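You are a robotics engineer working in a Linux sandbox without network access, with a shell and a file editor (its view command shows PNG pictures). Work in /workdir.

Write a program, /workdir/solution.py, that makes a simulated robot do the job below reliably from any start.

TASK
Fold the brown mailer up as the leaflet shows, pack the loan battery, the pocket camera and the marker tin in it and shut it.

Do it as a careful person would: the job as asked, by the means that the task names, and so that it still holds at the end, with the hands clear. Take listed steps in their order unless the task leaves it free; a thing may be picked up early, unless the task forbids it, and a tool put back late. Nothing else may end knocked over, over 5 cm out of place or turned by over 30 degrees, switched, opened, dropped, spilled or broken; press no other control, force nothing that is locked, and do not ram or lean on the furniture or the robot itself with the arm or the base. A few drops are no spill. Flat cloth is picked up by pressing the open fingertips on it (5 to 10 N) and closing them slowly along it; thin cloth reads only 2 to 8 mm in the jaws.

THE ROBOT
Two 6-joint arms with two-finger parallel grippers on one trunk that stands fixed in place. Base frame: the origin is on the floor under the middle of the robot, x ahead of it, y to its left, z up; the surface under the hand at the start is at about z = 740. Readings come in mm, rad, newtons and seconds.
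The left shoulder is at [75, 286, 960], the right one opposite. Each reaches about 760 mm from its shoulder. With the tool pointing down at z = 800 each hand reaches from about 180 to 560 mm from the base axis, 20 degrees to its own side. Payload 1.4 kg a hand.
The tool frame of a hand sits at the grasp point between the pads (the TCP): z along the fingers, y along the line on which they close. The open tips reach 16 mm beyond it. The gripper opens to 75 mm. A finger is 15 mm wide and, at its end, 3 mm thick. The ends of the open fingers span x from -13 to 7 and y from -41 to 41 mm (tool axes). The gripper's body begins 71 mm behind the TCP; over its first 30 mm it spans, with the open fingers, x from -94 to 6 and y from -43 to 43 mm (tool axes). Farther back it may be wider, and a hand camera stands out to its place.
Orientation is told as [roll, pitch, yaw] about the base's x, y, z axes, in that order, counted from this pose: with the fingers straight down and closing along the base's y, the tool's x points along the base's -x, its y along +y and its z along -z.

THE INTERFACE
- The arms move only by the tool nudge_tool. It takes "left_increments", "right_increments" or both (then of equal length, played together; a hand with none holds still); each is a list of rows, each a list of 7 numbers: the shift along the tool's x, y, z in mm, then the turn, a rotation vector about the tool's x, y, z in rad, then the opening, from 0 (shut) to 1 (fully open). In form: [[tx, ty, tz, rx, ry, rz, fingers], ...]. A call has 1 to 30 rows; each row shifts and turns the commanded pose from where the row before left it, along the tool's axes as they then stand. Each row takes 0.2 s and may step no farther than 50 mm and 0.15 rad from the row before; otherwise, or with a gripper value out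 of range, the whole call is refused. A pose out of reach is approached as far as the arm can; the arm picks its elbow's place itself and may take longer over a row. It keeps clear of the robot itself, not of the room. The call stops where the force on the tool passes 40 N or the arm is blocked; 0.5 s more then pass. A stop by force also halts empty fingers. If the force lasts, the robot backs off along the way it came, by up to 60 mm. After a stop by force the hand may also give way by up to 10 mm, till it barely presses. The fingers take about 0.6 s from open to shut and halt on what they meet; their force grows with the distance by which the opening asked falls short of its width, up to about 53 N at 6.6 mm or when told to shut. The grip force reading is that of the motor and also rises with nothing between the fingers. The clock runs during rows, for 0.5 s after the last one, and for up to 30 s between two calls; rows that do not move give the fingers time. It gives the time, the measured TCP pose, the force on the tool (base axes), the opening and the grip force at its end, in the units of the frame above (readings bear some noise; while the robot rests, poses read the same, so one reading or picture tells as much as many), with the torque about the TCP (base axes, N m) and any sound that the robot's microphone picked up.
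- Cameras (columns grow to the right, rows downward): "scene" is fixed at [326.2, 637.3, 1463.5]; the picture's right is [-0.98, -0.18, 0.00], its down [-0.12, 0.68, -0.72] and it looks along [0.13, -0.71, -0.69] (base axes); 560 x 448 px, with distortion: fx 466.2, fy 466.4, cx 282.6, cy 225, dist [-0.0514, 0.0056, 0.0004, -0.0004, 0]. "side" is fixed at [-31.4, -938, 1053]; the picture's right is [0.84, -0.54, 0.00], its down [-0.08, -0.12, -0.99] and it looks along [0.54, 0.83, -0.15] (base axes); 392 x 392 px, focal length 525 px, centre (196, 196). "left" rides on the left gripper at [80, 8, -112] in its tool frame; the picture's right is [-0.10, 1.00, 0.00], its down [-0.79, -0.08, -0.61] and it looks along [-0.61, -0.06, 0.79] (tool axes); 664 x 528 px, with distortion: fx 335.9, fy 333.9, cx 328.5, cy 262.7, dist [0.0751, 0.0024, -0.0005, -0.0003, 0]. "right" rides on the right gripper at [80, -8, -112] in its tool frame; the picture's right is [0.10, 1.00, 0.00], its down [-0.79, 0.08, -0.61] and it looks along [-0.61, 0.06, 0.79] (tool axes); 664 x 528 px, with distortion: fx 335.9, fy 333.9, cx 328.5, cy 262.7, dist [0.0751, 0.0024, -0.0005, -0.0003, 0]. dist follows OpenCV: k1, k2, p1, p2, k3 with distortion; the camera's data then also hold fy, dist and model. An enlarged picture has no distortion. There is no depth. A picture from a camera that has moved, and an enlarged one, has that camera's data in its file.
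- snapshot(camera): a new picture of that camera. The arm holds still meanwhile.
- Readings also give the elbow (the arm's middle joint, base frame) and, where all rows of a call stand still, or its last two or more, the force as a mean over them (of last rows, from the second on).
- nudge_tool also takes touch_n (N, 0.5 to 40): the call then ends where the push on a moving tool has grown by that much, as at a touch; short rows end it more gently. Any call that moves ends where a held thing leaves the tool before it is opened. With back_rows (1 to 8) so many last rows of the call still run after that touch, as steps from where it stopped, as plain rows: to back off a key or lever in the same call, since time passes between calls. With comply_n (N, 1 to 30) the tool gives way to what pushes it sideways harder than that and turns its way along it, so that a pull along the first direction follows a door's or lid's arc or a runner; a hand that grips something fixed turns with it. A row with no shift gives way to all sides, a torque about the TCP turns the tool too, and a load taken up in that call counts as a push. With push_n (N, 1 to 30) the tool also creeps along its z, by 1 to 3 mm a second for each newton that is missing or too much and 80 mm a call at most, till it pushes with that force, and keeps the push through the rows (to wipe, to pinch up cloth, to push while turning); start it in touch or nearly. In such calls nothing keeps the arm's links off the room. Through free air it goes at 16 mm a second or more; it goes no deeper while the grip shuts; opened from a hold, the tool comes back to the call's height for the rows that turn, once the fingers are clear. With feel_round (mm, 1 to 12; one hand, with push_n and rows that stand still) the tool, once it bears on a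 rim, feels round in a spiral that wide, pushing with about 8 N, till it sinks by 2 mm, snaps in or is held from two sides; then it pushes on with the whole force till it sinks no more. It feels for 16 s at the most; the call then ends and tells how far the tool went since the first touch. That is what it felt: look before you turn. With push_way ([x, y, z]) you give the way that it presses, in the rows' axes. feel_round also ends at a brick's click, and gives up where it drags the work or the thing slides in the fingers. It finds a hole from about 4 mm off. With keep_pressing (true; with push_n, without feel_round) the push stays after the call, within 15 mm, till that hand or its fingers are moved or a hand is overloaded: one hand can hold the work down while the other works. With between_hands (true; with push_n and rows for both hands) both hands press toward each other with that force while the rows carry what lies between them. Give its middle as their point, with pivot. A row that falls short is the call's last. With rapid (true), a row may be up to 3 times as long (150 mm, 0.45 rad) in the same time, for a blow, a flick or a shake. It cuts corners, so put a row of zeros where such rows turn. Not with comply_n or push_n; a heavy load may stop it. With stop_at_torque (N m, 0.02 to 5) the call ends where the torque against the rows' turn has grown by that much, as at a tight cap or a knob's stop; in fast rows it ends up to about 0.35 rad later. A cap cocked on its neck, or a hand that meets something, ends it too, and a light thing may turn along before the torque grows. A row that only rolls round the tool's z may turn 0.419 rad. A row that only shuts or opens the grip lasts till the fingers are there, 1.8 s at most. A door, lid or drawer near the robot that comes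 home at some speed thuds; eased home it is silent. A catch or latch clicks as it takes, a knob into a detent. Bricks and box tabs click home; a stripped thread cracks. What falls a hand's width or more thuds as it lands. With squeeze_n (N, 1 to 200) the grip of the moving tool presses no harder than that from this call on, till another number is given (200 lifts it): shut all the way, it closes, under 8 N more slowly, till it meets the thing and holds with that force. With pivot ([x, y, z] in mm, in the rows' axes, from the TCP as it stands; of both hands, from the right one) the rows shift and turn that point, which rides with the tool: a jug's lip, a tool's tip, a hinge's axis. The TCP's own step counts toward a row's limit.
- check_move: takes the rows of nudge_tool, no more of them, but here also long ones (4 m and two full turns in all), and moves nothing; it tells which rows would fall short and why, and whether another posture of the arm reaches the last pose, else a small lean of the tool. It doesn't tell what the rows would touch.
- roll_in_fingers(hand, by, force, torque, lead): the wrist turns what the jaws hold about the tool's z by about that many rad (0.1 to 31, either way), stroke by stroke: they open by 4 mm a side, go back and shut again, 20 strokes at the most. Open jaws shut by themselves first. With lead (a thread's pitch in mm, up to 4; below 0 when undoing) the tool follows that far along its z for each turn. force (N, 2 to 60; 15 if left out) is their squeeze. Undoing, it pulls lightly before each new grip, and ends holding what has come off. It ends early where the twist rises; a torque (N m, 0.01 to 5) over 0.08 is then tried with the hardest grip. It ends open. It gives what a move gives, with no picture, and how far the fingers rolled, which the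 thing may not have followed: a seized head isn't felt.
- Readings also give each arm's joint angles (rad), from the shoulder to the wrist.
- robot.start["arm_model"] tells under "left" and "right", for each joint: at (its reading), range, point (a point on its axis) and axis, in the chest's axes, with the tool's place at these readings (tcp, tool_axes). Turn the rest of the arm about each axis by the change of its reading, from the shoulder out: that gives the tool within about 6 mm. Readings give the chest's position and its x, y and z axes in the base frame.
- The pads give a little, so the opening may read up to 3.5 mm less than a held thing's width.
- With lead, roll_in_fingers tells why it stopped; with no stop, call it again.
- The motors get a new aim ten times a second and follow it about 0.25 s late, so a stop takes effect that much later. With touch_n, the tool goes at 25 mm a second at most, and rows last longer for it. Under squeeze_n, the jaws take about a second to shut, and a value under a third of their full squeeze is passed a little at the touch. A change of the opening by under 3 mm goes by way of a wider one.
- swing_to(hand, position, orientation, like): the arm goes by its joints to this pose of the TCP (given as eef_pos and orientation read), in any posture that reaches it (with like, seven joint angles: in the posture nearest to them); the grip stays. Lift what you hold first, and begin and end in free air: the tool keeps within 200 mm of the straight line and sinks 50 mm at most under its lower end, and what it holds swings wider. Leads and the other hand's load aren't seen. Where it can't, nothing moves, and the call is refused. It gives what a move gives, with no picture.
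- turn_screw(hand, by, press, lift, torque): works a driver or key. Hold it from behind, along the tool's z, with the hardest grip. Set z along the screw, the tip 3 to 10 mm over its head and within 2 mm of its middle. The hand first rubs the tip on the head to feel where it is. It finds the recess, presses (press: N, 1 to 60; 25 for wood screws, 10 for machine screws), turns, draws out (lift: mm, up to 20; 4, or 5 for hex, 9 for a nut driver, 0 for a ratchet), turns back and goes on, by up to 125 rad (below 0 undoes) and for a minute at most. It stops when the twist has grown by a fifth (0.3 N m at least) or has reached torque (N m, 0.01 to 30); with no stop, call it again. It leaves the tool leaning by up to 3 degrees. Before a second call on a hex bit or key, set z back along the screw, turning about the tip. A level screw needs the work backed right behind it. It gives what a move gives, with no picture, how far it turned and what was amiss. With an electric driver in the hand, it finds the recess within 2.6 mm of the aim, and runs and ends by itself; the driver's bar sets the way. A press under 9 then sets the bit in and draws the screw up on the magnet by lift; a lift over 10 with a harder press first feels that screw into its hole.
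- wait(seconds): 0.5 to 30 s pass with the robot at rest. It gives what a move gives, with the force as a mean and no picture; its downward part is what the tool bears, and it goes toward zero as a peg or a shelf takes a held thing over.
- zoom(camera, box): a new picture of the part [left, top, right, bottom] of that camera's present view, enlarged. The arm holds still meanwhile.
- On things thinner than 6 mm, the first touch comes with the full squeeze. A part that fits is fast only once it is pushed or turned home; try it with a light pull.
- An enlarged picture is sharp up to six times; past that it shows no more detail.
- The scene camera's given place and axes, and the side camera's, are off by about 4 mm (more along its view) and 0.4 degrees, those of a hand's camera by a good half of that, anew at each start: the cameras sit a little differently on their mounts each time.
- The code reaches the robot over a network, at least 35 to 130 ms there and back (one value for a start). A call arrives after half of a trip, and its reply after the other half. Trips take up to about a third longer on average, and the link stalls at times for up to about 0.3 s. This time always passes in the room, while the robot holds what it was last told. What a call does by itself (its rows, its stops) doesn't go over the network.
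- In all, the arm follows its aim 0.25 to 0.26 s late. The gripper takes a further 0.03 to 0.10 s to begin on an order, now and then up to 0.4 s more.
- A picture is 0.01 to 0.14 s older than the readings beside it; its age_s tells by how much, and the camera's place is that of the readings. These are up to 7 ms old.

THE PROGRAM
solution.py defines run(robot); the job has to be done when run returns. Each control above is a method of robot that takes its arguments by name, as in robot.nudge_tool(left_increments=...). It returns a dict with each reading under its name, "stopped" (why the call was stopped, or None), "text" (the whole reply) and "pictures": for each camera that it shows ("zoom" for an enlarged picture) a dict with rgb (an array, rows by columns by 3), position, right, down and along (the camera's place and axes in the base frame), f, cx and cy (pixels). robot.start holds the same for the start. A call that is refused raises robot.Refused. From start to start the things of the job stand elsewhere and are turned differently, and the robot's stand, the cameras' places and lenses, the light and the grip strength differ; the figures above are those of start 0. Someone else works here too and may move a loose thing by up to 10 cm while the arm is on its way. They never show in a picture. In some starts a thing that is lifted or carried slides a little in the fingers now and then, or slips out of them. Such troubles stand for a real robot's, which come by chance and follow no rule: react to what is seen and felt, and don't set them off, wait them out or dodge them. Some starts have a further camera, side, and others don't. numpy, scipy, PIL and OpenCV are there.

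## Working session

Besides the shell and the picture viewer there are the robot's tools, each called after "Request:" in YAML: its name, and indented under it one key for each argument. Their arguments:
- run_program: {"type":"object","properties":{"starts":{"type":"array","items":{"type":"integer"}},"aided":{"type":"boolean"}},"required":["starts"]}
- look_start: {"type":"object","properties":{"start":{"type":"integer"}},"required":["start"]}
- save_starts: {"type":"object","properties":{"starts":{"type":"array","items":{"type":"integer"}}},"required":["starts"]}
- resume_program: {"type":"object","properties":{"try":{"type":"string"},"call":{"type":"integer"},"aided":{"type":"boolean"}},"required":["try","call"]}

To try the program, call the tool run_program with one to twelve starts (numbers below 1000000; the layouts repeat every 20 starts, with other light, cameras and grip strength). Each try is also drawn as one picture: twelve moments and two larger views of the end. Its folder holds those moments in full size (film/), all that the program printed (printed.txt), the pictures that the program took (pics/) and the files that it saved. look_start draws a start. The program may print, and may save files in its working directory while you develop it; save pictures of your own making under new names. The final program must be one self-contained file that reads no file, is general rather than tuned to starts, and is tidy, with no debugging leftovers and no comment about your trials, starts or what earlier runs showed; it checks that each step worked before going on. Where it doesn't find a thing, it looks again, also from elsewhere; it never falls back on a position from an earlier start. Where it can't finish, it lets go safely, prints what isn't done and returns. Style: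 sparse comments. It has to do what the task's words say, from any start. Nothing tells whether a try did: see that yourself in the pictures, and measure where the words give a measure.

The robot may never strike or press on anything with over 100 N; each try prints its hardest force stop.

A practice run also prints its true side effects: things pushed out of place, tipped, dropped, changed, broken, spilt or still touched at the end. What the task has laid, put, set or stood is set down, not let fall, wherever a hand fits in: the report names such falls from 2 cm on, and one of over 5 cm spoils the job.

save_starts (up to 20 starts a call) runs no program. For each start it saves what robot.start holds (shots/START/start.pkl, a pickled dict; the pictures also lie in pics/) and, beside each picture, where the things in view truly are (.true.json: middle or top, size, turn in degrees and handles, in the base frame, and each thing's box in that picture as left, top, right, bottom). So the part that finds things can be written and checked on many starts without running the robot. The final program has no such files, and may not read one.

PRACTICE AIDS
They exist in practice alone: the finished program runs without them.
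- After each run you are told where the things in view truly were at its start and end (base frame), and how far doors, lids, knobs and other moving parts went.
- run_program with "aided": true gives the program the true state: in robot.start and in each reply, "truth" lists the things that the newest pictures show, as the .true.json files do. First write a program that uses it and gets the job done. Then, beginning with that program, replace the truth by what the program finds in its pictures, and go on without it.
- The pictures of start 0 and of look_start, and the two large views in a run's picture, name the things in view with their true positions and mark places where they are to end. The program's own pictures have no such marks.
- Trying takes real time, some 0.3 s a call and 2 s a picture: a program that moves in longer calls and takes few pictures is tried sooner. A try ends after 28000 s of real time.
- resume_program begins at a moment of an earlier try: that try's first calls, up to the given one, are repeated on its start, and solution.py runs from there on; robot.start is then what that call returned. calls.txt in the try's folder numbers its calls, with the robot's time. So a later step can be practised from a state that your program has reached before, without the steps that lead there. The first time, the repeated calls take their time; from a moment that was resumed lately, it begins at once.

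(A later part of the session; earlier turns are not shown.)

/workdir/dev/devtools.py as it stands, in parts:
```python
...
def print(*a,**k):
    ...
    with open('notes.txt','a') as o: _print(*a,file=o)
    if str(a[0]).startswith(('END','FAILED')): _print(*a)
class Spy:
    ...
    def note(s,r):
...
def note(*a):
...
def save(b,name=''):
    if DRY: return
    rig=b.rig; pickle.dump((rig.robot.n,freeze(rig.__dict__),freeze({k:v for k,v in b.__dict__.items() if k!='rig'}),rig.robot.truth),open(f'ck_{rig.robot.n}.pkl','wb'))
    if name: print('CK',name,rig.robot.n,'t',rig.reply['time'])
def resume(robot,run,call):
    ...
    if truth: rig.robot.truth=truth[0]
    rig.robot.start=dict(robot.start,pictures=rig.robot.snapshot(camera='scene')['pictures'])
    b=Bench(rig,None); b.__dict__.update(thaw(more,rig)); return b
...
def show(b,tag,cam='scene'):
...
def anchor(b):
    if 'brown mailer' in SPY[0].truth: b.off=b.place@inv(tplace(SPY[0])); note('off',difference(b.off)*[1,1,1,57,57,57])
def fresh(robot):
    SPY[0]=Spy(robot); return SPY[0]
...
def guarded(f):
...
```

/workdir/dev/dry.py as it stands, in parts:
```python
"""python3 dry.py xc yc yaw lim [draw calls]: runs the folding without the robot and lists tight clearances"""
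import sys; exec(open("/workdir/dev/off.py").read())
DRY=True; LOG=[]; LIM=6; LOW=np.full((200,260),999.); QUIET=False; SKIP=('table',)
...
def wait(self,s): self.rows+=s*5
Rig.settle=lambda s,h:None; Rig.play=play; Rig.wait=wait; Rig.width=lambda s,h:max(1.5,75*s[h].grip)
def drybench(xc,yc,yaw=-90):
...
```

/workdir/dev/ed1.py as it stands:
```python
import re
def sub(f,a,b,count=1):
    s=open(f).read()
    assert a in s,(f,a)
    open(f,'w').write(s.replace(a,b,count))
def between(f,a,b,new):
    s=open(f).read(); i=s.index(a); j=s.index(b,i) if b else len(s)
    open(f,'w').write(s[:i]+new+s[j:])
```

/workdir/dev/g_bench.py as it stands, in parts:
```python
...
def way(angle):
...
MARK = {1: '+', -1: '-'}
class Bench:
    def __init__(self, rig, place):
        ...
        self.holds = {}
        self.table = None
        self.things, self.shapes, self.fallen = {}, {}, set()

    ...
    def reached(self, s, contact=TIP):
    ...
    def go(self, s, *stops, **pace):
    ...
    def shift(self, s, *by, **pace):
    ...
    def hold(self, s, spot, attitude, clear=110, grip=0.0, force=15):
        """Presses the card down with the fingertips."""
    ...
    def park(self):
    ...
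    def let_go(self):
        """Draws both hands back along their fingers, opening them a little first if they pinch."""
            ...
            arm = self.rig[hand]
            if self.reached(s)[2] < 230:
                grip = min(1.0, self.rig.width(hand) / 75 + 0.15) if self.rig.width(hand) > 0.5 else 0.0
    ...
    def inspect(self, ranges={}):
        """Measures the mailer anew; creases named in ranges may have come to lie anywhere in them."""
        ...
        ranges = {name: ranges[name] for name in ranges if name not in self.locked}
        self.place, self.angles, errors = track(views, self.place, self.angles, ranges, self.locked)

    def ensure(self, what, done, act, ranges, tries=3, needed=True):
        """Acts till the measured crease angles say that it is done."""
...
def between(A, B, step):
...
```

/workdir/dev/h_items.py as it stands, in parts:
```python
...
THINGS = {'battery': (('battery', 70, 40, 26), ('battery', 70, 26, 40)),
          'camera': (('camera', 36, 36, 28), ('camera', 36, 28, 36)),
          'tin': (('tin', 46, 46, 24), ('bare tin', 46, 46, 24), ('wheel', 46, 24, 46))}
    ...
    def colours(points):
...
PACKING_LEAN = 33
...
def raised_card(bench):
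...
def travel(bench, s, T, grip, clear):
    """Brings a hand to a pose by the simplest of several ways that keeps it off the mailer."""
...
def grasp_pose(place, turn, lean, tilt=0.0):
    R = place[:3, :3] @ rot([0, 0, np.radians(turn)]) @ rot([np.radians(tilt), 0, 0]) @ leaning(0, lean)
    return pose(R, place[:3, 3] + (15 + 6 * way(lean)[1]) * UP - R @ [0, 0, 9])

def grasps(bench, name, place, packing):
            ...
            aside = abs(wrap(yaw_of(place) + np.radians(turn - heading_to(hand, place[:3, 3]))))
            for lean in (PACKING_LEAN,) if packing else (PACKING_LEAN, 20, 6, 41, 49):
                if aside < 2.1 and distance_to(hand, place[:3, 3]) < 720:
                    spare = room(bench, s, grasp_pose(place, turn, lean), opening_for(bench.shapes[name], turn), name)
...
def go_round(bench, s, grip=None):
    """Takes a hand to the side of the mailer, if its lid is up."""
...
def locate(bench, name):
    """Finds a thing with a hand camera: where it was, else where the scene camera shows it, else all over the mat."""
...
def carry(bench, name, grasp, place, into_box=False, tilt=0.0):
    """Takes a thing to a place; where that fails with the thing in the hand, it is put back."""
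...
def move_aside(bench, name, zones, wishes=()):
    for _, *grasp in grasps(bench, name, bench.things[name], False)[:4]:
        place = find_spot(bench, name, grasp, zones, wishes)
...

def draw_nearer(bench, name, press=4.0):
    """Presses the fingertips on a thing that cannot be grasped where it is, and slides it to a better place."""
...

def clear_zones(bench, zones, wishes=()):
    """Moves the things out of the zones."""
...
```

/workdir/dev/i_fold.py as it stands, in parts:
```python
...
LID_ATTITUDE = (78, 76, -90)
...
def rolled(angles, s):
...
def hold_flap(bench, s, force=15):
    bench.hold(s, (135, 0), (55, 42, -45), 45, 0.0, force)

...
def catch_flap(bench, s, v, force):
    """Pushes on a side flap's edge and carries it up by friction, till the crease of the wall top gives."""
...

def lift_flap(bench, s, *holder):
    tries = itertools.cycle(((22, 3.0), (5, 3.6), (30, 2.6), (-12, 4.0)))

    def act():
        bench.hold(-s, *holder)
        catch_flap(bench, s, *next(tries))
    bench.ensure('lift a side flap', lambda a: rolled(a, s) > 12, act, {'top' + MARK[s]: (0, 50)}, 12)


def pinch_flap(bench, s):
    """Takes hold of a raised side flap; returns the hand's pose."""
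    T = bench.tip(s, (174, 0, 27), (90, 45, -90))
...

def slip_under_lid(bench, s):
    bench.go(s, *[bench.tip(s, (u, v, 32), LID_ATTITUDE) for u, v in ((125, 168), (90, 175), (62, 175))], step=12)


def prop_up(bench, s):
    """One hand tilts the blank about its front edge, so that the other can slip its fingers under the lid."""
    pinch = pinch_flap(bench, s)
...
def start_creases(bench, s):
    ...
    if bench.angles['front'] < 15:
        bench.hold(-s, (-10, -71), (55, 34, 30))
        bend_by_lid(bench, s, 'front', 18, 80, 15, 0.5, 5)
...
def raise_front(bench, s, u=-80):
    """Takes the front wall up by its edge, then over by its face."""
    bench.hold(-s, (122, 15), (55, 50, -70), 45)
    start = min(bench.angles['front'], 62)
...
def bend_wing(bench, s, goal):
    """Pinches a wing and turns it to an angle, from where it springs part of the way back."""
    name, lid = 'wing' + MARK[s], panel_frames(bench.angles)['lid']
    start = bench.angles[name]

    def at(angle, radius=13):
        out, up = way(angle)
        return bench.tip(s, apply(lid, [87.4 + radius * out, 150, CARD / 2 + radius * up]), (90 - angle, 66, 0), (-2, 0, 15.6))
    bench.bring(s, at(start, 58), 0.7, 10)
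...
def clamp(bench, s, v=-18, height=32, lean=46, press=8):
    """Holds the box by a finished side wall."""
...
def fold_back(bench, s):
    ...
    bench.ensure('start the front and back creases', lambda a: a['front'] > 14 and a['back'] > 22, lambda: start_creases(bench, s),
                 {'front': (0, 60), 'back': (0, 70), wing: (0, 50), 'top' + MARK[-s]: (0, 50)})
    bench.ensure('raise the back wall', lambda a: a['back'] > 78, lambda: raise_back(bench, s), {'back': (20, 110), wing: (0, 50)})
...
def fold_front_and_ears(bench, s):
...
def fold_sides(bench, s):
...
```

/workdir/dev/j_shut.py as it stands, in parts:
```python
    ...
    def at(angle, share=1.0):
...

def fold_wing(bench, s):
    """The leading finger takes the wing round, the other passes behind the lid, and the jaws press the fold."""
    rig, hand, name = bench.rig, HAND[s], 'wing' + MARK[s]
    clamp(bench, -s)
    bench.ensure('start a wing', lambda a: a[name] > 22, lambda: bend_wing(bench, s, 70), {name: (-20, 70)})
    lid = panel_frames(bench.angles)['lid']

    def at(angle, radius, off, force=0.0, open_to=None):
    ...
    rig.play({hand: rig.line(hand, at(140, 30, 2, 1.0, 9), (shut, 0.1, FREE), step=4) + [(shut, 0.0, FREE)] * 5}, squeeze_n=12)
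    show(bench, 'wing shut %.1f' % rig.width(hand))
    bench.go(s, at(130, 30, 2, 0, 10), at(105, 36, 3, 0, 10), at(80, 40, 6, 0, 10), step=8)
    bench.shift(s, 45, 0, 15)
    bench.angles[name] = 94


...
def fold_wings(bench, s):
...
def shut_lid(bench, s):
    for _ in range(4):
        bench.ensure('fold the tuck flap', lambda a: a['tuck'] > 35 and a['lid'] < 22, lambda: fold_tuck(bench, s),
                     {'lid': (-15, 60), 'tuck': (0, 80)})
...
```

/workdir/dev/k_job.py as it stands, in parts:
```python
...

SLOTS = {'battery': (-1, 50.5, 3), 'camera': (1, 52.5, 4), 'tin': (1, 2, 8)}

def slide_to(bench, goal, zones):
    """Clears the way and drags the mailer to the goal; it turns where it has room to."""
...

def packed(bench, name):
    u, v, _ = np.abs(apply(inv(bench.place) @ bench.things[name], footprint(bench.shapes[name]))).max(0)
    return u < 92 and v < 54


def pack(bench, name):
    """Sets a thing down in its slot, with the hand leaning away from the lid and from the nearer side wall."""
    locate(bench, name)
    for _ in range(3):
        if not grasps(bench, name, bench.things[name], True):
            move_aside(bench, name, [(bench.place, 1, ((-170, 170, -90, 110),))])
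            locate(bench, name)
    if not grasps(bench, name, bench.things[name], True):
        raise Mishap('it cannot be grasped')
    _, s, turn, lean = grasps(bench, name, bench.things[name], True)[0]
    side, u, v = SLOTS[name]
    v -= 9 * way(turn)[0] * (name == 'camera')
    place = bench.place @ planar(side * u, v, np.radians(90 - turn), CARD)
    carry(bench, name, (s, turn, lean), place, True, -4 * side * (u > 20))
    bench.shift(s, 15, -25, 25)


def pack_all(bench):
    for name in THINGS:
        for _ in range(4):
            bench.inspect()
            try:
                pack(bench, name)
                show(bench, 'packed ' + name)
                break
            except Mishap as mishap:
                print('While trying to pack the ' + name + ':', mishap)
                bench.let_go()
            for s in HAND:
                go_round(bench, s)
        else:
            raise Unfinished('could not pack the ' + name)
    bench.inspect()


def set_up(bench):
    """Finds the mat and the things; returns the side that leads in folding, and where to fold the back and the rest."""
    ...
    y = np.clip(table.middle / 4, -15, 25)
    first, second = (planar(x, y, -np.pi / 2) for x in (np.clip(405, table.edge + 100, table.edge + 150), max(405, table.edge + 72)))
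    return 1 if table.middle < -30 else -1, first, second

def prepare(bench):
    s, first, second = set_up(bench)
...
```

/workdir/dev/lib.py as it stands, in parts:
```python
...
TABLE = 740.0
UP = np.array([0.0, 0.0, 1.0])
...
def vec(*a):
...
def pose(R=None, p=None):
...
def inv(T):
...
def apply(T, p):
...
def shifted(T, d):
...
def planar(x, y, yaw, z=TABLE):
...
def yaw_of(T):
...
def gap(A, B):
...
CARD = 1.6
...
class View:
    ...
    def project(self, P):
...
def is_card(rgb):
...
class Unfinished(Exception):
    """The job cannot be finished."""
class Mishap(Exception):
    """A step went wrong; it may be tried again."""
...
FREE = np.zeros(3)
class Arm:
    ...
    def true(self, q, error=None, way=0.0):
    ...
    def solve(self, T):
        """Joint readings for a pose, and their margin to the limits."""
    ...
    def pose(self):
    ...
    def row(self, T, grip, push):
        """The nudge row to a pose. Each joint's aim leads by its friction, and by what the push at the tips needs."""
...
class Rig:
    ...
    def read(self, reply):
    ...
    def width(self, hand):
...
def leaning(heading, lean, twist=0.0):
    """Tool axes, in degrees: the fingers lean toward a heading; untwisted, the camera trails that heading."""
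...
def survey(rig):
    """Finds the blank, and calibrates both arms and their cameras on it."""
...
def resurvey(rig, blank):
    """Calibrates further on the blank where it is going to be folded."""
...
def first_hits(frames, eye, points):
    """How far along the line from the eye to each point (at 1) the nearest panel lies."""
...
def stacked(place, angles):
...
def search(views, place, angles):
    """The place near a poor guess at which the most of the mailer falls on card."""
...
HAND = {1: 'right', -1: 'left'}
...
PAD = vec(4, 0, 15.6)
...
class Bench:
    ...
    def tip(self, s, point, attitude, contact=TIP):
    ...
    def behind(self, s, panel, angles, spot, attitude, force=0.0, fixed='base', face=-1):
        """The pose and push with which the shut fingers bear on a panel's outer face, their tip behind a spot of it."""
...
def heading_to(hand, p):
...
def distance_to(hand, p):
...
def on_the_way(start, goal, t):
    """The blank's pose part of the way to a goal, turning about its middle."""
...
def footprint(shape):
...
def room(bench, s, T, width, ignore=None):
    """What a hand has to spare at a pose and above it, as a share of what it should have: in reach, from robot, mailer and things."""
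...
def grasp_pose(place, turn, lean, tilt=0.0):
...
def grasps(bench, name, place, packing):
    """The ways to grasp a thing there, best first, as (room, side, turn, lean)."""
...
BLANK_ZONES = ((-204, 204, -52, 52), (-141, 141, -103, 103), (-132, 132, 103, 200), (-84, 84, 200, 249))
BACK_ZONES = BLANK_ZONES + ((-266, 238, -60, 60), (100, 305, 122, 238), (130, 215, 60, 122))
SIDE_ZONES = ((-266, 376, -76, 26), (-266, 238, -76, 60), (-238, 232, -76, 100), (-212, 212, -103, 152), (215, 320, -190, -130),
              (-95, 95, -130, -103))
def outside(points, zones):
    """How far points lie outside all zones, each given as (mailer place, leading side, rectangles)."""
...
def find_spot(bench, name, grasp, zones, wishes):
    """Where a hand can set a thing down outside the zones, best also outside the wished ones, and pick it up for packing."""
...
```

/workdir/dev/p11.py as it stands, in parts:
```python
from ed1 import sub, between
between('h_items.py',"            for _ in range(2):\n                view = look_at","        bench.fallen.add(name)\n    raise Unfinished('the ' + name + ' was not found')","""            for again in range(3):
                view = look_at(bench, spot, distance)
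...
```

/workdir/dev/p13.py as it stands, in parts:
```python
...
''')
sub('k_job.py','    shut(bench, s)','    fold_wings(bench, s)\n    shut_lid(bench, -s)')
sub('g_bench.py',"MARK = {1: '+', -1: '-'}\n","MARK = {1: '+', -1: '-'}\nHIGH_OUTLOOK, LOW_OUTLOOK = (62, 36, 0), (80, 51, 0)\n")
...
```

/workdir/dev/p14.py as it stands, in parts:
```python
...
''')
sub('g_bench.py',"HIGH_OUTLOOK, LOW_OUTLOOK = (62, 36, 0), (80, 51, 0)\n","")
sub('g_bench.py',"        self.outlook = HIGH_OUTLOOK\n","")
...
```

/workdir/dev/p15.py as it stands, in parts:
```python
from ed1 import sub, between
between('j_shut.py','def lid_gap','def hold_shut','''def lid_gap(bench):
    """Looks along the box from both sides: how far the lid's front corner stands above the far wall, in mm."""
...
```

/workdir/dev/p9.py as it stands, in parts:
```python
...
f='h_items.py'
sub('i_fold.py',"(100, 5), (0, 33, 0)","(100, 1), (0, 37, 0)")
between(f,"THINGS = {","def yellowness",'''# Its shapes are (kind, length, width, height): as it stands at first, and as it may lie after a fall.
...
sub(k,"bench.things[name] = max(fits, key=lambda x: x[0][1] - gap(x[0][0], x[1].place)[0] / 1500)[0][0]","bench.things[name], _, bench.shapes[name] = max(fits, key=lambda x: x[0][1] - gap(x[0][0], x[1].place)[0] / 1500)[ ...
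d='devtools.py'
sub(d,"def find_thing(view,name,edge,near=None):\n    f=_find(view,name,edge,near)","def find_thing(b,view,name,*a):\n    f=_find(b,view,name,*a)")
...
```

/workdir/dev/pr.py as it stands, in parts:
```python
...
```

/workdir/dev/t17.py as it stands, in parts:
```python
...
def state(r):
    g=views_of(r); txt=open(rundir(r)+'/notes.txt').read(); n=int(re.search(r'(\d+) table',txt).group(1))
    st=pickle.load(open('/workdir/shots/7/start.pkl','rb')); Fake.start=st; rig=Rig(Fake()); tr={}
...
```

```bash
cd /workdir/dev; python3 - <<'E'
from ed1 import sub
sub('devtools.py',"    rig.robot.start=dict(","    if hasattr(robot,'snapshot'): rig.robot.start=dict(")
E
python3 t19.py 61s39 121 131 137 138 139; python3 t19.py 61s34 $(ls ../runs/061_start34 | grep ck_ | sed 's/ck_//;s/.pkl//' | sort -n | sed -n 3p) | head -7
```

```text
[453.7 -12.1 740. ] -89.96618054302469 [ 0.3 -0.4  0.5 -3.9 -0.2 -0.8]
18 [0.08 1.45 0.86 0.01 0.38 0.94] 0.2 [ 60.   151.43  44.42]
30 [ 0.08  1.27  1.06 -0.01  0.38  0.94] 0.34 [ 60.   138.31  84.9 ]
45 [ 0.09  1.05  1.32 -0.06  0.38  0.94] 0.34 [ 60.   109.85 131.28]
60 [ 0.1   0.83  1.58 -0.11  0.39  0.96] 0.35 [ 60.    69.07 169.35]
78 [ 0.11  0.57  1.91 -0.2   0.4   0.98] 0.36 [ 60.     7.4  198.99]
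131 [0.07 1.72 0.31 0.29 0.37 0.92] [ 62.93 175.92  37.03] [-2.1, 0.1, 1.3]
137 [0.07 1.71 0.32 0.28 0.37 0.92] [ 62.86 176.52  38.97] [-0.2, -1.2, 0.9]
138 [ 0.1   0.69  1.83 -0.14  0.45  0.95] [ 63.55  25.75 156.2 ] [0.8, -1.0, -8.3]
139 [ 0.1   0.61  1.94 -0.17  0.47  0.94] [ 66.26   6.97 164.26] [1.1, -1.6, -7.3]
[394.7  19.4 740. ] -90.43542415610446 [-1.   0.2  0.7 -1.9 -2.1 -1.5]
18 [ 0.11  1.2   1.42 -0.32  0.41  0.93] 0.37 [-60.   151.43  44.42]
30 [ 0.11  1.04  1.55 -0.3   0.41  0.93] 0.37 [-60.   138.31  84.9 ]
45 [ 0.11  0.84  1.73 -0.29  0.41  0.94] 0.38 [-60.   109.85 131.28]
60 [ 0.12  0.63  1.94 -0.3   0.42  0.95] 0.38 [-60.    69.07 169.35]
78 [ 0.14  0.38  2.22 -0.34  0.43  0.98] 0.4 [-60.     7.4  198.99]
```

```bash
cd /workdir/dev; cat > t27.py <<'E'
exec(open('/workdir/dev/off.py').read())
import re
out=[]
for d in sorted(glob.glob('/workdir/runs/06[01]_*')+glob.glob('/workdir/runs/05[89]_*')):
    if not os.path.exists(d+'/notes.txt'): continue
    L=open(d+'/notes.txt').read().split('\n'); row=[]
    for i,l in enumerate(L):
        if 'STEP lift a side flap' in l:
            for j in range(i+1,len(L)):
                m=re.match(r'\s+(\d+) SEE',L[j])
                if m:
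                    n,_,more,*t=pickle.load(open(f'{d}/ck_{m.group(1)}.pkl','rb')); a=more['angles']
                    nxt=next((re.search(r'pinched ([\d.]+)',x).group(1) for x in L[j+1:j+12] if 'pinched' in x),'-')
                    row.append('%d/%d>%s'%(a['top+']+a['inner+'],a['top-']+a['inner-'],nxt)); break
    if row: out.append(d[-11:].replace('_start','s')+' '+' '.join(row))
print(' ; '.join(out))
E
python3 t27.py
```

```text
/058s0 20/0>0.0 50/0>1.1 ; /058s1 15/0>1.2 ; 058s15 1/0>- 9/0>- 4/0>- 0/0>- 4/0>1.0 5/0>1.0 4/0>1.0 15/0>1.0 ; 058s18 0/1>1.2 0/25>1.2 ; /058s2 -2/0>1.3 -2/0>1.3 -2/0>1.3 23/0>1.3 ; /058s3 0/22>1.1 ; /058s4 1/0>1.2 27/0>1.2 ; /058s6 0/21>1.1 ; /058s7 0/0>1.3 20/0>1.3 ; /058s8 24/0>1.1 ; /059s0 36/0>1.1 ; /059s1 15/0>0.0 15/0>1.3 12/3>1.0 ; 059s10 16/0>1.2 ; 059s13 0/1>1.0 0/22>1.0 10/21>0.9 9/18>0.7 ; 059s19 0/21>1.1 ; /059s2 -2/0>1.0 22/0>1.0 ; /059s3 0/-2>0.9 0/27>0.9 ; /059s5 0/0>1.2 21/0>1.2 ; /059s6 0/0>1.3 0/24>1.3 ; /059s7 -1/0>0.9 19/0>0.9 ; /059s8 1/0>1.1 27/0>1.1 ; /060s0 15/0>1.2 ; /060s1 15/0>1.3 ; 060s10 -2/0>1.2 17/0>1.2 ; 060s11 0/0>1.2 0/24>1.2 ; 060s15 3/0>- 10/0>1.2 9/0>1.2 10/0>1.2 14/0>1.2 ; 060s17 0/0>1.1 0/22>1.1 ; 060s19 0/0>0.9 0/22>0.9 ; /060s3 0/4>1.1 0/32>1.1 ; /060s4 15/0>0.0 25/0>1.1 ; /060s8 1/0>1.1 28/0>1.1 ; /060s9 0/0>1.1 26/0>1.1 ; 061s20 0/0>1.1 23/0>1.1 15/0>0.8 ; 061s21 0/0>1.1 27/0>1.1 ; 061s23 0/0>1.1 0/25>1.1 ; 061s24 10/0>1.4 20/0>1.4 20/0>1.0 ; 061s25 1/0>0.9 22/0>0.9 ; 061s27 0/0>1.0 26/0>1.0 ; 061s29 22/0>1.0 ; 061s33 0/0>1.0 0/22>1.0 ; 061s34 0/0>1.1 26/0>1.1 ; 061s35 0/0>1.1 8/0>1.1 24/0>1.1 ; 061s39 0/19>1.2
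```

```bash
cd /workdir/dev; python3 nn.py 61s31 "table" 40 | cut -c1-1500; python3 nn.py 60s11 "table" 12 | cut -c1-900; cat t17.py | cut -c1-250; ls ../runs/061_start31 | head -20; python3 - <<'E'
import json,glob
for s in (11,):
    f=glob.glob(f'/workdir/shots/{s}/*scene*.true.json')+glob.glob(f'/workdir/shots/{s}/pics/*scene*.true.json')
    for t in (lambda d: d if isinstance(d,list) else d['things'])(json.load(open(f[0]))):
        if t['name'] in('loan battery','pocket camera','marker tin','brown mailer'): print(t['name'],t['centre'],t['yaw'])
E
```

```text
== 061_start31
48 table 298.0 -400.0 222.5 1 [405. -15.] ; 51 draw nearer battery -1 [-0.9 0.3 -0. ] ; 62 draw nearer battery -1 [-0.9 0.3 -0. ] ; 73 draw nearer battery -1 [-0.9 0.3 -0. ] ; 84 draw nearer battery -1 [-0.9 0.3 -0. ] ; FAILED could not make room for folding clear_zones<slide_to<prepare<job<guarded ; END t 155.3 calls 93 cpu 9
== 060_start11
48 table 295.5 -400.0 222.5 1 [405. -15.] ; 53 hover battery 0.9 [-1.5 -3.5 1. ] ; 58 put battery [-3. -0.1 -6. ] ; 62 FOUND battery left [-6.1 1.7] 0 0.91 ITEMBAD ; 67 drag (array([-178. , 0. , 1.6]), array([178. , 0. , 1.6])) 1.0 1.0 [[-4.4 4.9 -0.7] ; [-0.1 3.1 0.3]] ; 74 SEE | moved 5,7,-1 | err -0.1,-0.3,0.2 t=116 ; 79 hover tin 1.0 [ 0. -1. 0.] ; 84 put tin [-1. -0.7 -1.5] ; 108 scene [-1. -0.1 -1.4 -0. -0.6 0.2] ; 108 off [ 8.5 -3.7 0. 0. 0. -0.4] ; 113 SEE | moved -0,0,0 | err 0.2,-0.0,0.1 t=183
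"""planning state after set_up, from a run's pictures"""
exec(open('/workdir/dev/off.py').read()); DRY=True
import re
def state(r):
    g=views_of(r); txt=open(rundir(r)+'/notes.txt').read(); n=int(re.search(r'(\d+) table',txt).group(1))
    st=pickle.load(open('/workdir/shots/7/start.pkl','rb')); Fake.start=st; rig=Rig(Fake()); tr={}
    for h in HANDS: rig[h].aim=rig[h].q=rig[h].solve(parked(h))[0]
    views=[]
    for k in range(n-14,n+1):
        try: v=g(k)
        except Exception: continue
        views.append(v); tr.update({t['name']:t for t in v.truth})
    P=lambda k:planar(*tr[k]['centre'][:2],np.radians(tr[k]['yaw']))
    b=Bench(rig,P('brown mailer')); b.table=Table(views[-5:],b.place)
    for k in TITEM: b.things[k]=P(TITEM[k])@(planar(0,0,-np.pi/2,0)@pose(p=[-9,0,0]) if k=='camera' else np.eye(4)); b.shapes[k]=THINGS[k][0]
    return b
if __name__=='__main__':
    b=state(sys.argv[1]); name=sys.argv[2]; t=b.table; print(t.edge,t.right,t.left)
    first=planar(405,np.clip(t.middle/4,-15,25),-np.pi/2)
    swept=[(on_the_way(b.place,first,x),1,BLANK_ZONES) for x in np.linspace(0,1,13)]
    for gr in grasps(b,name,b.things[name],False): 
        p=find_spot(b,name,gr[1:],swept,[(first,1,BACK_ZONES),(first,1,SIDE_ZONES)]); print(gr,None if p is None else (p[:2,3],np.degrees(yaw_of(p))))
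    print(outside(apply(b.things[name],footprint(b.shapes[name])),swept).min())
calls.pk
calls.txt
film
film.png
log.pk
notes.txt
pics
printed.txt
solution.py
views.pk
brown mailer [445.0, -79.0, 741.0] -94.0
loan battery [552.0, 138.0, 753.0] 61.0
pocket camera [449.0, -390.0, 754.0] -162.0
marker tin [593.0, -276.0, 752.0] -38.0
```

```bash
cd /workdir/dev; cat > t28.py <<'E'
import sys; __name__='x'; exec(open('/workdir/dev/t17.py').read())
b=state('61s31'); name='battery'; P=b.things[name]; print(P[:2,3],np.degrees(yaw_of(P)))
for dyaw in (0,3,-3):
  Q=P@planar(0,0,np.radians(dyaw),0)
  print(dyaw,[(turn,lean,round(room(b,-1,grasp_pose(Q,turn,lean),64,name),2),round(b.rig['left'].solve(grasp_pose(Q,turn,lean))[1],2)) for turn in (0,180) for lean in (6,20,33,41,49)])
print(heading_to('left',P[:3,3]),distance_to('left',P[:3,3]))
first=planar(405,-15,-np.pi/2)
swept=[(on_the_way(b.place,first,x),1,BLANK_ZONES) for x in np.linspace(0,1,13)]
print(outside(apply(P,footprint(b.shapes[name])),swept).min())
for gr in grasps(b,name,P,False): 
    p=find_spot(b,name,gr[1:],swept,[(first,1,BACK_ZONES),(first,1,SIDE_ZONES)]); print(gr,None if p is None else (p[:2,3],np.degrees(yaw_of(p))))
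E
python3 t28.py; python3 mont.py 61s31:50 61s31:61 2 900
```

```text
[552. 138.] 61.0
0 [(0, 6, np.float64(-0.02), np.float64(0.08)), (0, 20, np.float64(0.31), np.float64(0.19)), (0, 33, np.float64(0.49), np.float64(0.24)), (0, 41, np.float64(0.53), np.float64(0.24)), (0, 49, np.float64(0.51), np.float64(0.22)), (180, 6, np.float64(0.18), np.float64(0.15)), (180, 20, np.float64(-0.3), np.float64(0.02)), (180, 33, np.float64(-0.79), np.float64(-0.16)), (180, 41, np.float64(-1.18), np.float64(-0.29)), (180, 49, np.float64(-1.62), np.float64(-0.44))]
3 [(0, 6, np.float64(0.0), np.float64(0.09)), (0, 20, np.float64(0.23), np.float64(0.16)), (0, 33, np.float64(0.31), np.float64(0.18)), (0, 41, np.float64(0.28), np.float64(0.16)), (0, 49, np.float64(0.19), np.float64(0.12)), (180, 6, np.float64(0.15), np.float64(0.14)), (180, 20, np.float64(-0.24), np.float64(0.04)), (180, 33, np.float64(-0.62), np.float64(-0.1)), (180, 41, np.float64(-0.96), np.float64(-0.22)), (180, 49, np.float64(-1.36), np.float64(-0.36))]
-3 [(0, 6, np.float64(-0.05), np.float64(0.08)), (0, 20, np.float64(0.38), np.float64(0.21)), (0, 33, np.float64(0.67), np.float64(0.29)), (0, 41, np.float64(0.78), np.float64(0.31)), (0, 49, np.float64(0.84), np.float64(0.31)), (180, 6, np.float64(0.21), np.float64(0.16)), (180, 20, np.float64(-0.36), np.float64(-0.01)), (180, 33, np.float64(-0.95), np.float64(-0.21)), (180, 41, np.float64(-1.39), np.float64(-0.35)), (180, 49, np.float64(-1.88), np.float64(-0.52))]
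-18.22507511135446 517.9845557543198
-19.307882154805597
(np.float64(0.48965306289726224), -1, 0, 33) (array([620., 150.]), np.float64(-14.995079129175986))
(np.float64(0.532435918696829), -1, 0, 41) (array([620., 150.]), np.float64(-14.995079129175986))
(np.float64(0.5115522441615932), -1, 0, 49) (array([620., 150.]), np.float64(-14.995079129175986))
(np.float64(0.3068671369084238), -1, 0, 20) (array([610., 220.]), np.float64(-8.275892827075202))
(np.float64(0.17781601425626642), -1, 180, 6) (array([540., 220.]), np.float64(170.5376777919744))Traceback (most recent call last):
  File "/workdir/dev/mont.py", line 31, in <module>
    mont(ims,cols,(opt[1] if len(opt)>1 else 1400)//cols,labels=lab); print(len(ims))
    ~~~~^^^^^^^^^^^^^^^^^^^^^^^^^^^^^^^^^^^^^^^^^^^^^^^^^^^^^^^^^^^^
  File "/workdir/dev/mont.py", line 10, in mont
    cv2.imwrite(path,np.vstack([np.hstack(out[i:i+cols]) for i in range(0,len(out),cols)])[:,:,::-1])
                     ~~~~~~~~~^^^^^^^^^^^^^^^^^^^^^^^^^^^^^^^^^^^^^^^^^^^^^^^^^^^^^^^^^^^^
    return _nx.concatenate(arrs, 0, dtype=dtype, casting=casting)
           ~~~~~~~~~~~~~~~^^^^^^^^^^^^^^^^^^^^^^^^^^^^^^^^^^^^^^^
ValueError: need at least one array to concatenate
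```

```bash
cd /workdir; grep -l "draw nearer" runs/*/notes.txt; for f in $(grep -l "draw nearer" runs/*/notes.txt | grep -v 061_start31); do echo $f; grep -A4 "draw nearer" $f | cut -c1-120 | head -12; done; cd dev; python3 pr.py 61s31 51 62 | cut -c1-170
```

```text
runs/061_start31/notes.txt
52 nudge {'l': 9} l: [552. 142. 788.] F[ 0. -1.  1.] w0.0 r: [ 282. -324.  959.] F[ 0. -1. -0.] w75.0 
53 nudge {'l': 4} l: [551. 139. 768.] F[ 1. -1.  3.] w0.0 r: [ 282. -324.  959.] F[ 0. -0. -0.] w75.0 
54 nudge {'l': 12} l: [456. 172. 744.] F[ 1. -0.  1.] w0.0 r: [ 282. -324.  959.] F[1. 1. 0.] w75.0 
55 nudge {'l': 5} l: [486. 164. 817.] F[-2.  0. -1.] w0.0 r: [ 282. -324.  959.] F[1. 0. 0.] w75.0 
56 nudge {'l': 13} l: [477. 155. 840.] F[ 1. -0.  0.] w74.3 r: [ 282. -324.  959.] F[ 0. -0. -0.] w75.0 
58 nudge {'l': 7} l: [513. 144. 826.] F[ 2. -1.  1.] w74.3 r: [ 282. -324.  959.] F[-1. -1.  0.] w75.0 
60 nudge {'l': 10, 'r': 10} l: [278. 330. 962.] F[1. 1. 0.] w74.3 r: [ 282. -325.  959.] F[ 0. -1.  0.] w75.0 
61 nudge {'l': 13} l: [514. 144. 828.] F[ 1. -1.  0.] w74.3 r: [ 282. -325.  959.] F[ 0. -1. -1.] w75.0 
```

```bash
cd /workdir; grep -H -B1 -A3 " LEFT " runs/05[6-9]*/notes.txt runs/06*/notes.txt | cut -c6-150 | sed 's/notes.txt//' | head -50; cat runs/061_start20/printed.txt | head -5
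```

```text
060_start1/-   82 width battery 39.5
060_start1/:   83 LEFT stopped in row 9 (left hand): the held t
060_start1/-   84 settle left True 2.0
060_start1/-   85 settle left True 2.0
060_start1/-   87 width battery 0.0

060_start11/-   198 width camera 39.0
060_start11/:   199 LEFT stopped in row 1 (right hand): the held 
060_start11/-   200 settle right True 3.0
060_start11/-   201 settle right True 3.0
060_start11/-While trying to move the camera: it is not in the fingers

060_start17/-   352 down:  o-=89 t-=89 i-=74 | 2,1,0 tilt 0
060_start17/:   353 LEFT stopped in row 2 (left hand): the held t
060_start17/-   355 shut 5.7 [91.3 -6.3 19.9]:  t-=72 i-=109 | 3,0,-1 tilt 0
060_start17/-   HEARD 356 click
060_start17/-   357 drawn 6.5 [ 91.4 -11.4  11.8]:  t-=89 i-=92 | 3,0,-1 tilt 0

061_start23/-   63 width battery 35.0
061_start23/:   64 LEFT stopped in row 3 (left hand): the held t
061_start23/-   65 put battery [ 14.7 -15.6  14.7]
061_start23/-While trying to move the battery: something is in the way
061_start23/-   69 settle left True 3.1
FAILED could not lower the lid ensure<shut<fold_and_pack<job<guarded
END t 1056.2 calls 543 cpu 24
```

```bash
cd /workdir/dev; python3 - <<'E'
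src=open('t26.py').read()
exec(src[:src.index('BS={')])
BS={x:drybench(x,3) for x in (345,390,425)}
st=lambda m:[{'front':a,'back':90,'lid':6,'top'+m:25} for a in (30,90,125,145,160)]
oth=[lambda b,s,a=a:b.behind(s,'front',{'front':a},(-80,-92),FRONT_ATTITUDE)[0] for a in (35,70,110,160)]
xs=((1,390),(-1,425))
print(worst_of((122,15),(55,50,-70),oth,st,xs))
res=[(worst_of(spot,(h,l,t),oth,st,xs),spot,(h,l,t)) for spot in ((122,15),(130,12)) for h in (55,62,70) for l in (44,50) for t in (-55,-70,-85)]
for r in sorted(res,key=lambda r:-min(r[0][0],12)*6-min(r[0][1],225))[:6]: print(r)
for xc in (345,425):
  for s in (1,-1): print(round(BS[xc].rig[HAND[s]].solve(BS[xc].tip(s,(135,-8,2),(85,42,-70),PAD))[1],2),end=' ')
E
```

```text
(7, 241, 'r:inner+ finger')
((13, 242, 'l:back ear- tip'), (122, 15), (55, 44, -55))
((12, 246, 'r:back ear+ finger'), (122, 15), (55, 44, -70))
((9, 255, 'r:back ear+ finger'), (122, 15), (62, 44, -55))
((9, 240, 'l:top- tip'), (130, 12), (55, 44, -55))
((9, 244, 'l:top- tip'), (130, 12), (55, 44, -70))
((9, 252, 'r:top+ tip'), (130, 12), (62, 44, -55))
0.81 0.81 0.83 0.82 
```

```bash
cd /workdir/dev; cat > p16.py <<'E'
from ed1 import sub, between
f='i_fold.py'
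sub(f,"bench.hold(s, (135, 0), (55, 42, -45), 45, 0.0, force)","bench.hold(s, (135, -8), (85, 42, -70), 45, 0.0, force)")
sub(f,"(-10, -71), (55, 34, 30)","(-10, -71), (55, 30, 45)")
sub(f,"(122, 15), (55, 50, -70), 45","(122, 15), (55, 44, -55), 45")
between(f,"def lift_flap(","def pinch_flap(",'''def lift_flap(bench, s, *holder):
    tries, made = itertools.cycle(((5, 3.6), (22, 3.0), (-12, 4.0), (30, 2.6))), []

    def act():
        bench.hold(-s, *holder)
        made.append(next(tries))
        catch_flap(bench, s, *made[-1])
    bench.ensure('lift a side flap', lambda a: rolled(a, s) > (12 if made else 20), act, {'top' + MARK[s]: (0, 50)}, 12)


''')
between(f,"def slip_under_lid(","def prop_up(",'''def slip_under_lid(bench, s):
    far = np.interp(bench.place[0, 3], (425, 447), (175, 153))
    bench.go(s, *[bench.tip(s, (u, min(v, far), 32), LID_ATTITUDE) for u, v in ((125, 168), (90, 175), (62, 175))], step=12)


''')
sub(f,"'top' + MARK[-s]: (0, 50)})","'top' + MARK[-s]: (0, 50)}, 4)")
sub(f,"    start = bench.angles[name]\n\n    def at(angle, radius=13):","    start = max(bench.angles[name], -5)\n\n    def at(angle, radius=13):")
sub(f,"(90 - angle, 66, 0), (-2, 0, 15.6))","(90 - angle, 66 if goal > 0 else 52, 0), (-2, 0, 15.6))")

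f='j_shut.py'
sub(f,'''    clamp(bench, -s)
    bench.ensure('start a wing', lambda a: a[name] > 22, lambda: bend_wing(bench, s, 70), {name: (-20, 70)})
    lid =''','''    bench.ensure('start a wing', lambda a: a[name] > 22, lambda: start_wing(bench, s), {name: (-20, 70)})
    clamp(bench, -s)
    lid =''')
sub(f,"def fold_wing(bench, s):",'''def start_wing(bench, s):
    clamp(bench, -s)
    bend_wing(bench, s, 70)


def fold_wing(bench, s):''')
sub(f,"    show(bench, 'wing shut %.1f' % rig.width(hand))\n","    show(bench, 'wing shut %.1f' % rig.width(hand))\n    doubled = rig.width(hand) > 2.5\n")
sub(f,"    bench.angles[name] = 94\n","    bench.angles[name] = 94 if doubled else 20\n")
sub(f,'''        bench.ensure('fold the tuck flap', lambda a: a['tuck'] > 35 and a['lid'] < 22, lambda''','''        bench.ensure('fold the tuck flap', lambda a: a['tuck'] > 35 and not 22 < a['lid'] < 68, lambda''')

f='h_items.py'
sub(f,"(15 + 6 * way(lean)[1]) * UP","(15 + 6 * abs(way(lean)[1])) * UP")
sub(f,"(PACKING_LEAN, 20, 6, 41, 49):\n                if aside < 2.1 and","(PACKING_LEAN, 20, 6, 41, 49, -10, -25):\n                if aside < 2.1 and")
sub(f,"False)[:4]:","False)[:7]:")
between(f,"def draw_nearer(","def clear_zones(",'''def draw_nearer(bench, name):
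    """Hooks the shut fingers behind a thing that cannot be grasped where it is, and slides it to a better place."""
    place, shape, options = bench.things[name], bench.shapes[name], []
    others = [other[:3, 3] for key, other in bench.things.items() if key != name] + [np.zeros(3)]
    for (s, hand), lean, aside in itertools.product(HAND.items(), (15, 30, 45), range(-90, 91, 30)):
        heading = heading_to(hand, place[:3, 3])
        R, along = leaning(heading, lean), -vec(*way(heading + aside), 0)
        behind = -(footprint(shape) @ place[:3, :3].T @ along).min() + 20
        T = pose(R, place[:3, 3] + 12 * UP - behind * along - R @ PAD)
        track = place[:3, 3] + np.outer((25, 50, 75), along)
        spare = min(*(room(bench, s, shifted(T, d * along), 0, name) for d in (0, 90)), (bench.table.spare(track[-1]) - 20) / 20,
                    (cdist(track, others).min() - 62) / 15, (cdist(track, raised_card(bench)).min() - 50) / 20)
        if spare > 0 and s * place[1, 3] < 130:
            good = bool(grasps(bench, name, shifted(place, 75 * along), False))
            options.append((good + min(spare, 1) - abs(aside) / 120, len(options), s, T, along))
    if not options:
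        raise Mishap('there is no way to move it aside')
    *_, s, T, along = max(options)
    note('draw nearer', name, s, along)
    travel(bench, s, shifted(T, 40 * UP), 0.0, 80)
    bench.go(s, T, (shifted(T, 20 * along), 1.5 * along), shifted(T, 90 * along), step=8)
    bench.go(s, (shifted(T, 76 * along), FREE), shifted(T, 76 * along + 60 * UP))
    bench.things[name] = shifted(place, 70 * along)


''')

f='g_bench.py'
sub(f,"        self.place, self.angles, errors = track(views, self.place, self.angles, ranges, self.locked)\n","        self.place, self.angles, _ = track(views, self.place, self.angles, ranges, self.locked)\n        self.views = views\n")
sub(f,"        self.table = None\n","        self.table, self.views = None, []\n")
sub('devtools.py',"if k!='rig'}),rig.robot.truth)","if k not in('rig','views')}),rig.robot.truth)")

f='k_job.py'
between(f,"def packed(","def set_up(",'''def packed(bench, name):
    u, v, _ = np.abs(apply(inv(bench.place) @ bench.things[name], footprint(bench.shapes[name]))).max(0)
    return u < 95 and v < 57


def shows(bench, name):
    """Whether the newest pictures show something other than card where the thing's top should be."""
    points = apply(bench.things[name], 0.6 * footprint(bench.shapes[name]) + bench.shapes[name][3] * UP)
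    frames = stacked(bench.place, bench.angles)
    card = np.concatenate([is_card(view.colours(view.project(points[None])))[0, first_hits(frames, view.place[:3, 3], points) > 1]
                           for view in bench.views])
    note('shows', name, len(card), card.sum())
    return card.sum() <= 0.6 * len(card)


def slot_for(bench, name):
    """A thing's own place along the box or, if another one has fallen there, the freest."""
    taken = [apply(inv(bench.place) @ bench.things[other], footprint(bench.shapes[other]))[:, 0]
             for other in THINGS if other != name and packed(bench, other)]
    return max((SLOTS[name][0], 0, 50.5, -50.5, 25, -25), key=lambda u: min([25] + [max(x.min() - u, u - x.max()) for x in taken]))


def pack(bench, name):
    """Sets a thing down in its slot, with the hand leaning away from the lid and from the nearer side wall."""
    locate(bench, name)
    if packed(bench, name):
        return
    for _ in range(3):
        if not grasps(bench, name, bench.things[name], True):
            move_aside(bench, name, [(bench.place, 1, ((-170, 170, -90, 110),))])
            locate(bench, name)
    if not grasps(bench, name, bench.things[name], True):
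        raise Mishap('it cannot be grasped')
    _, s, turn, lean = grasps(bench, name, bench.things[name], True)[0]
    u, v = slot_for(bench, name), SLOTS[name][1] - 9 * way(turn)[0] * (name == 'camera')
    carry(bench, name, (s, turn, lean), bench.place @ planar(u, v, np.radians(90 - turn), CARD), True, -4 * np.sign(u) * (abs(u) > 30))
    bench.shift(s, 15, -25, 25)


def pack_all(bench):
    bench.inspect()
    for name in THINGS:
        for _ in range(5):
            try:
                pack(bench, name)
                failed = False
            except Mishap as mishap:
                print('While trying to pack the ' + name + ':', mishap)
                failed = True
                bench.let_go()
                for s in HAND:
                    go_round(bench, s)
            bench.inspect()
            if not failed and packed(bench, name) and shows(bench, name):
                break
            bench.fallen.add(name)
        else:
            raise Unfinished('could not pack the ' + name)


''')
sub(f,"SLOTS = {'battery': (-1, 50.5, 3), 'camera': (1, 52.5, 4), 'tin': (1, 2, 8)}","SLOTS = {'battery': (-50.5, 3), 'camera': (52.5, 4), 'tin': (2, 8)}")
sub(f,"table.edge + 100, table.edge + 150","table.edge + 92, table.edge + 150")
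between(f,"def prepare(",None,'''def prepare(bench, s, first, second):
    note('table', bench.table.edge, bench.table.right, bench.table.left, s, first[:2, 3])
    slide_to(bench, first, [(first, s, BACK_ZONES), (second, s, SIDE_ZONES)])
    clear_zones(bench, [(bench.place, s, BACK_ZONES)], [(second, s, SIDE_ZONES)])
    clear_zones(bench, [(bench.place, s, BACK_ZONES), (bench.place, s, SIDE_ZONES)][:1 + (gap(first, second)[0] < 15)])
    bench.place = resurvey(bench.rig, bench.place)
    bench.home = first
    anchor(bench)
    bench.inspect()


def make_room(bench, s, second):
    bench.home = second
    clear_zones(bench, [(second if gap(bench.place, second)[0] > 20 else bench.place, s, SIDE_ZONES)])


def persist(bench, what, step):
    for _ in range(3):
        try:
            return step()
        except Mishap as mishap:
            print('While trying to ' + what + ':', mishap)
            bench.let_go()
            bench.inspect()
    raise Unfinished('could not ' + what)


def run(robot):
    steps = {'lay the blank out': lambda: prepare(bench, s, first, second),
             'raise the back wall': lambda: fold_back(bench, s),
             'make room at the sides': lambda: make_room(bench, s, second),
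             'raise the front wall and fold the ears in': lambda: fold_front_and_ears(bench, s),
             'fold and lock the side walls': lambda: fold_sides(bench, s),
             'pack the battery, the camera and the tin': lambda: pack_all(bench),
             'fold the wings': lambda: fold_wings(bench, s),
             'shut the lid': lambda: shut_lid(bench, -s)}
    bench = Bench(Rig(robot), np.eye(4))
    try:
        bench.place = survey(bench.rig)
        anchor(bench)
        s, first, second = set_up(bench)
        for what in list(steps):
            note('STAGE', what, stash(bench, s, first, second))
            persist(bench, what, steps[what])
            del steps[what]
        print('The mailer is folded, packed and shut.')
    except (Unfinished, Mishap, robot.Refused) as problem:
        print(f'Stopped: {problem}. Not done: ' + '; '.join(steps) + '.')
    try:
        bench.let_go()
        bench.park()
    except (Mishap, robot.Refused) as problem:
        print('Could not park the hands:', problem)
''')
sub('g_bench.py',"            if self.reached(s)[2] < 230:","            if arm.pose[2, 3] < TABLE + 245:")
sub('devtools.py',"def fresh(robot):","def stash(b,*a):\n    b.lead,b.first,b.second=a; return ''\ndef fresh(robot):")
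sub('devtools.py',"startswith(('END','FAILED'))","startswith(('END','FAILED','Stopped','The mailer is'))")
open('x11.py','w').write('''_run=run
def run(robot):
    guarded(lambda:_run(fresh(robot)))
''')
E
cp -r /workdir/dev/[a-k]_*.py /tmp/; mkdir -p old/v66; cp [a-k]_*.py old/v66/; python3 p16.py && python3 build.py x11.py && S=-1 python3 dry.py 345 3 -90 1 | cut -c1-200 | head -50
```

```text
26 bring<hold<start_creases 13 r:front=-1(finger@0)
36 bend_by_lid<raise_back 32 l:wing-=-1(finger@8)
37 bend_by_lid<raise_back 12 l:wing-=-0(finger@11)
62 bring<hold<straddle<straighten_wing 16 r:tuck=-1(finger@10)
82 swing<fold_ear 21 l:front ear-=-1(finger@20)
83 swing<fold_ear 9 l:front ear-=0(finger@0)
100 swing<fold_ear 21 r:front ear+=-1(finger@20)
101 swing<fold_ear 9 r:front ear+=0(finger@0)
106 bring<hold<raise_side 10 l:tuck=1(body@8)
121 roll_side<roll_raised_side<first_side 9 r:inner+=-1(finger@4)
136 second_side 10 r:top+=-1(finger@6) r:inner+=-1(finger@8)
138 second_side 10 r:top+=-1(finger@2) r:inner+=-1(finger@0)
159 bend_wing<start_wing 15 l:wing-=-1(finger@4)
165 fold_wing 12 l:wing-=-1(finger@11)
166 fold_wing<fold_wings 8 l:wing-=-1(finger@2) l:tuck=0(finger@4)
167 fold_wing 7 l:wing-=-1(finger@0)
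180 fold_wing 12 l:wing-=-1(finger@10)
181 fold_wing<fold_wings 8 l:wing-=-1(finger@2) l:tuck=0(finger@4)
182 fold_wing 7 l:wing-=-1(finger@0)
195 fold_wing 12 l:wing-=-1(finger@10)
196 fold_wing<fold_wings 8 l:wing-=-1(finger@2) l:tuck=0(finger@4)
197 fold_wing 7 l:wing-=-1(finger@0)Traceback (most recent call last):
  File "/workdir/dev/dry.py", line 40, in <module>
    fold_front_and_ears(b,sd); b.angles.update(front=88,back=88); fold_sides(b,sd); np.save('low.npy',LOW); b.inspect(); fold_wings(b,sd); lid_gap=lambda b:0; shut_lid(b,-sd)
                                                                                                                         ~~~~~~~~~~^^^^^^
  File "<string>", line 2134, in fold_wings
  File "<string>", line 1068, in ensure
Unfinished: could not fold the left wing
```

```bash
cd /workdir/dev; sed -i 's/max(1.5,75\*s\[h\].grip)/max(3,75*s[h].grip)/' dry.py; S=1 python3 dry.py 437 -15 -90 -4 | cut -c1-200 | head -20
```

```text
223 calls 649.4000000000001 s
```

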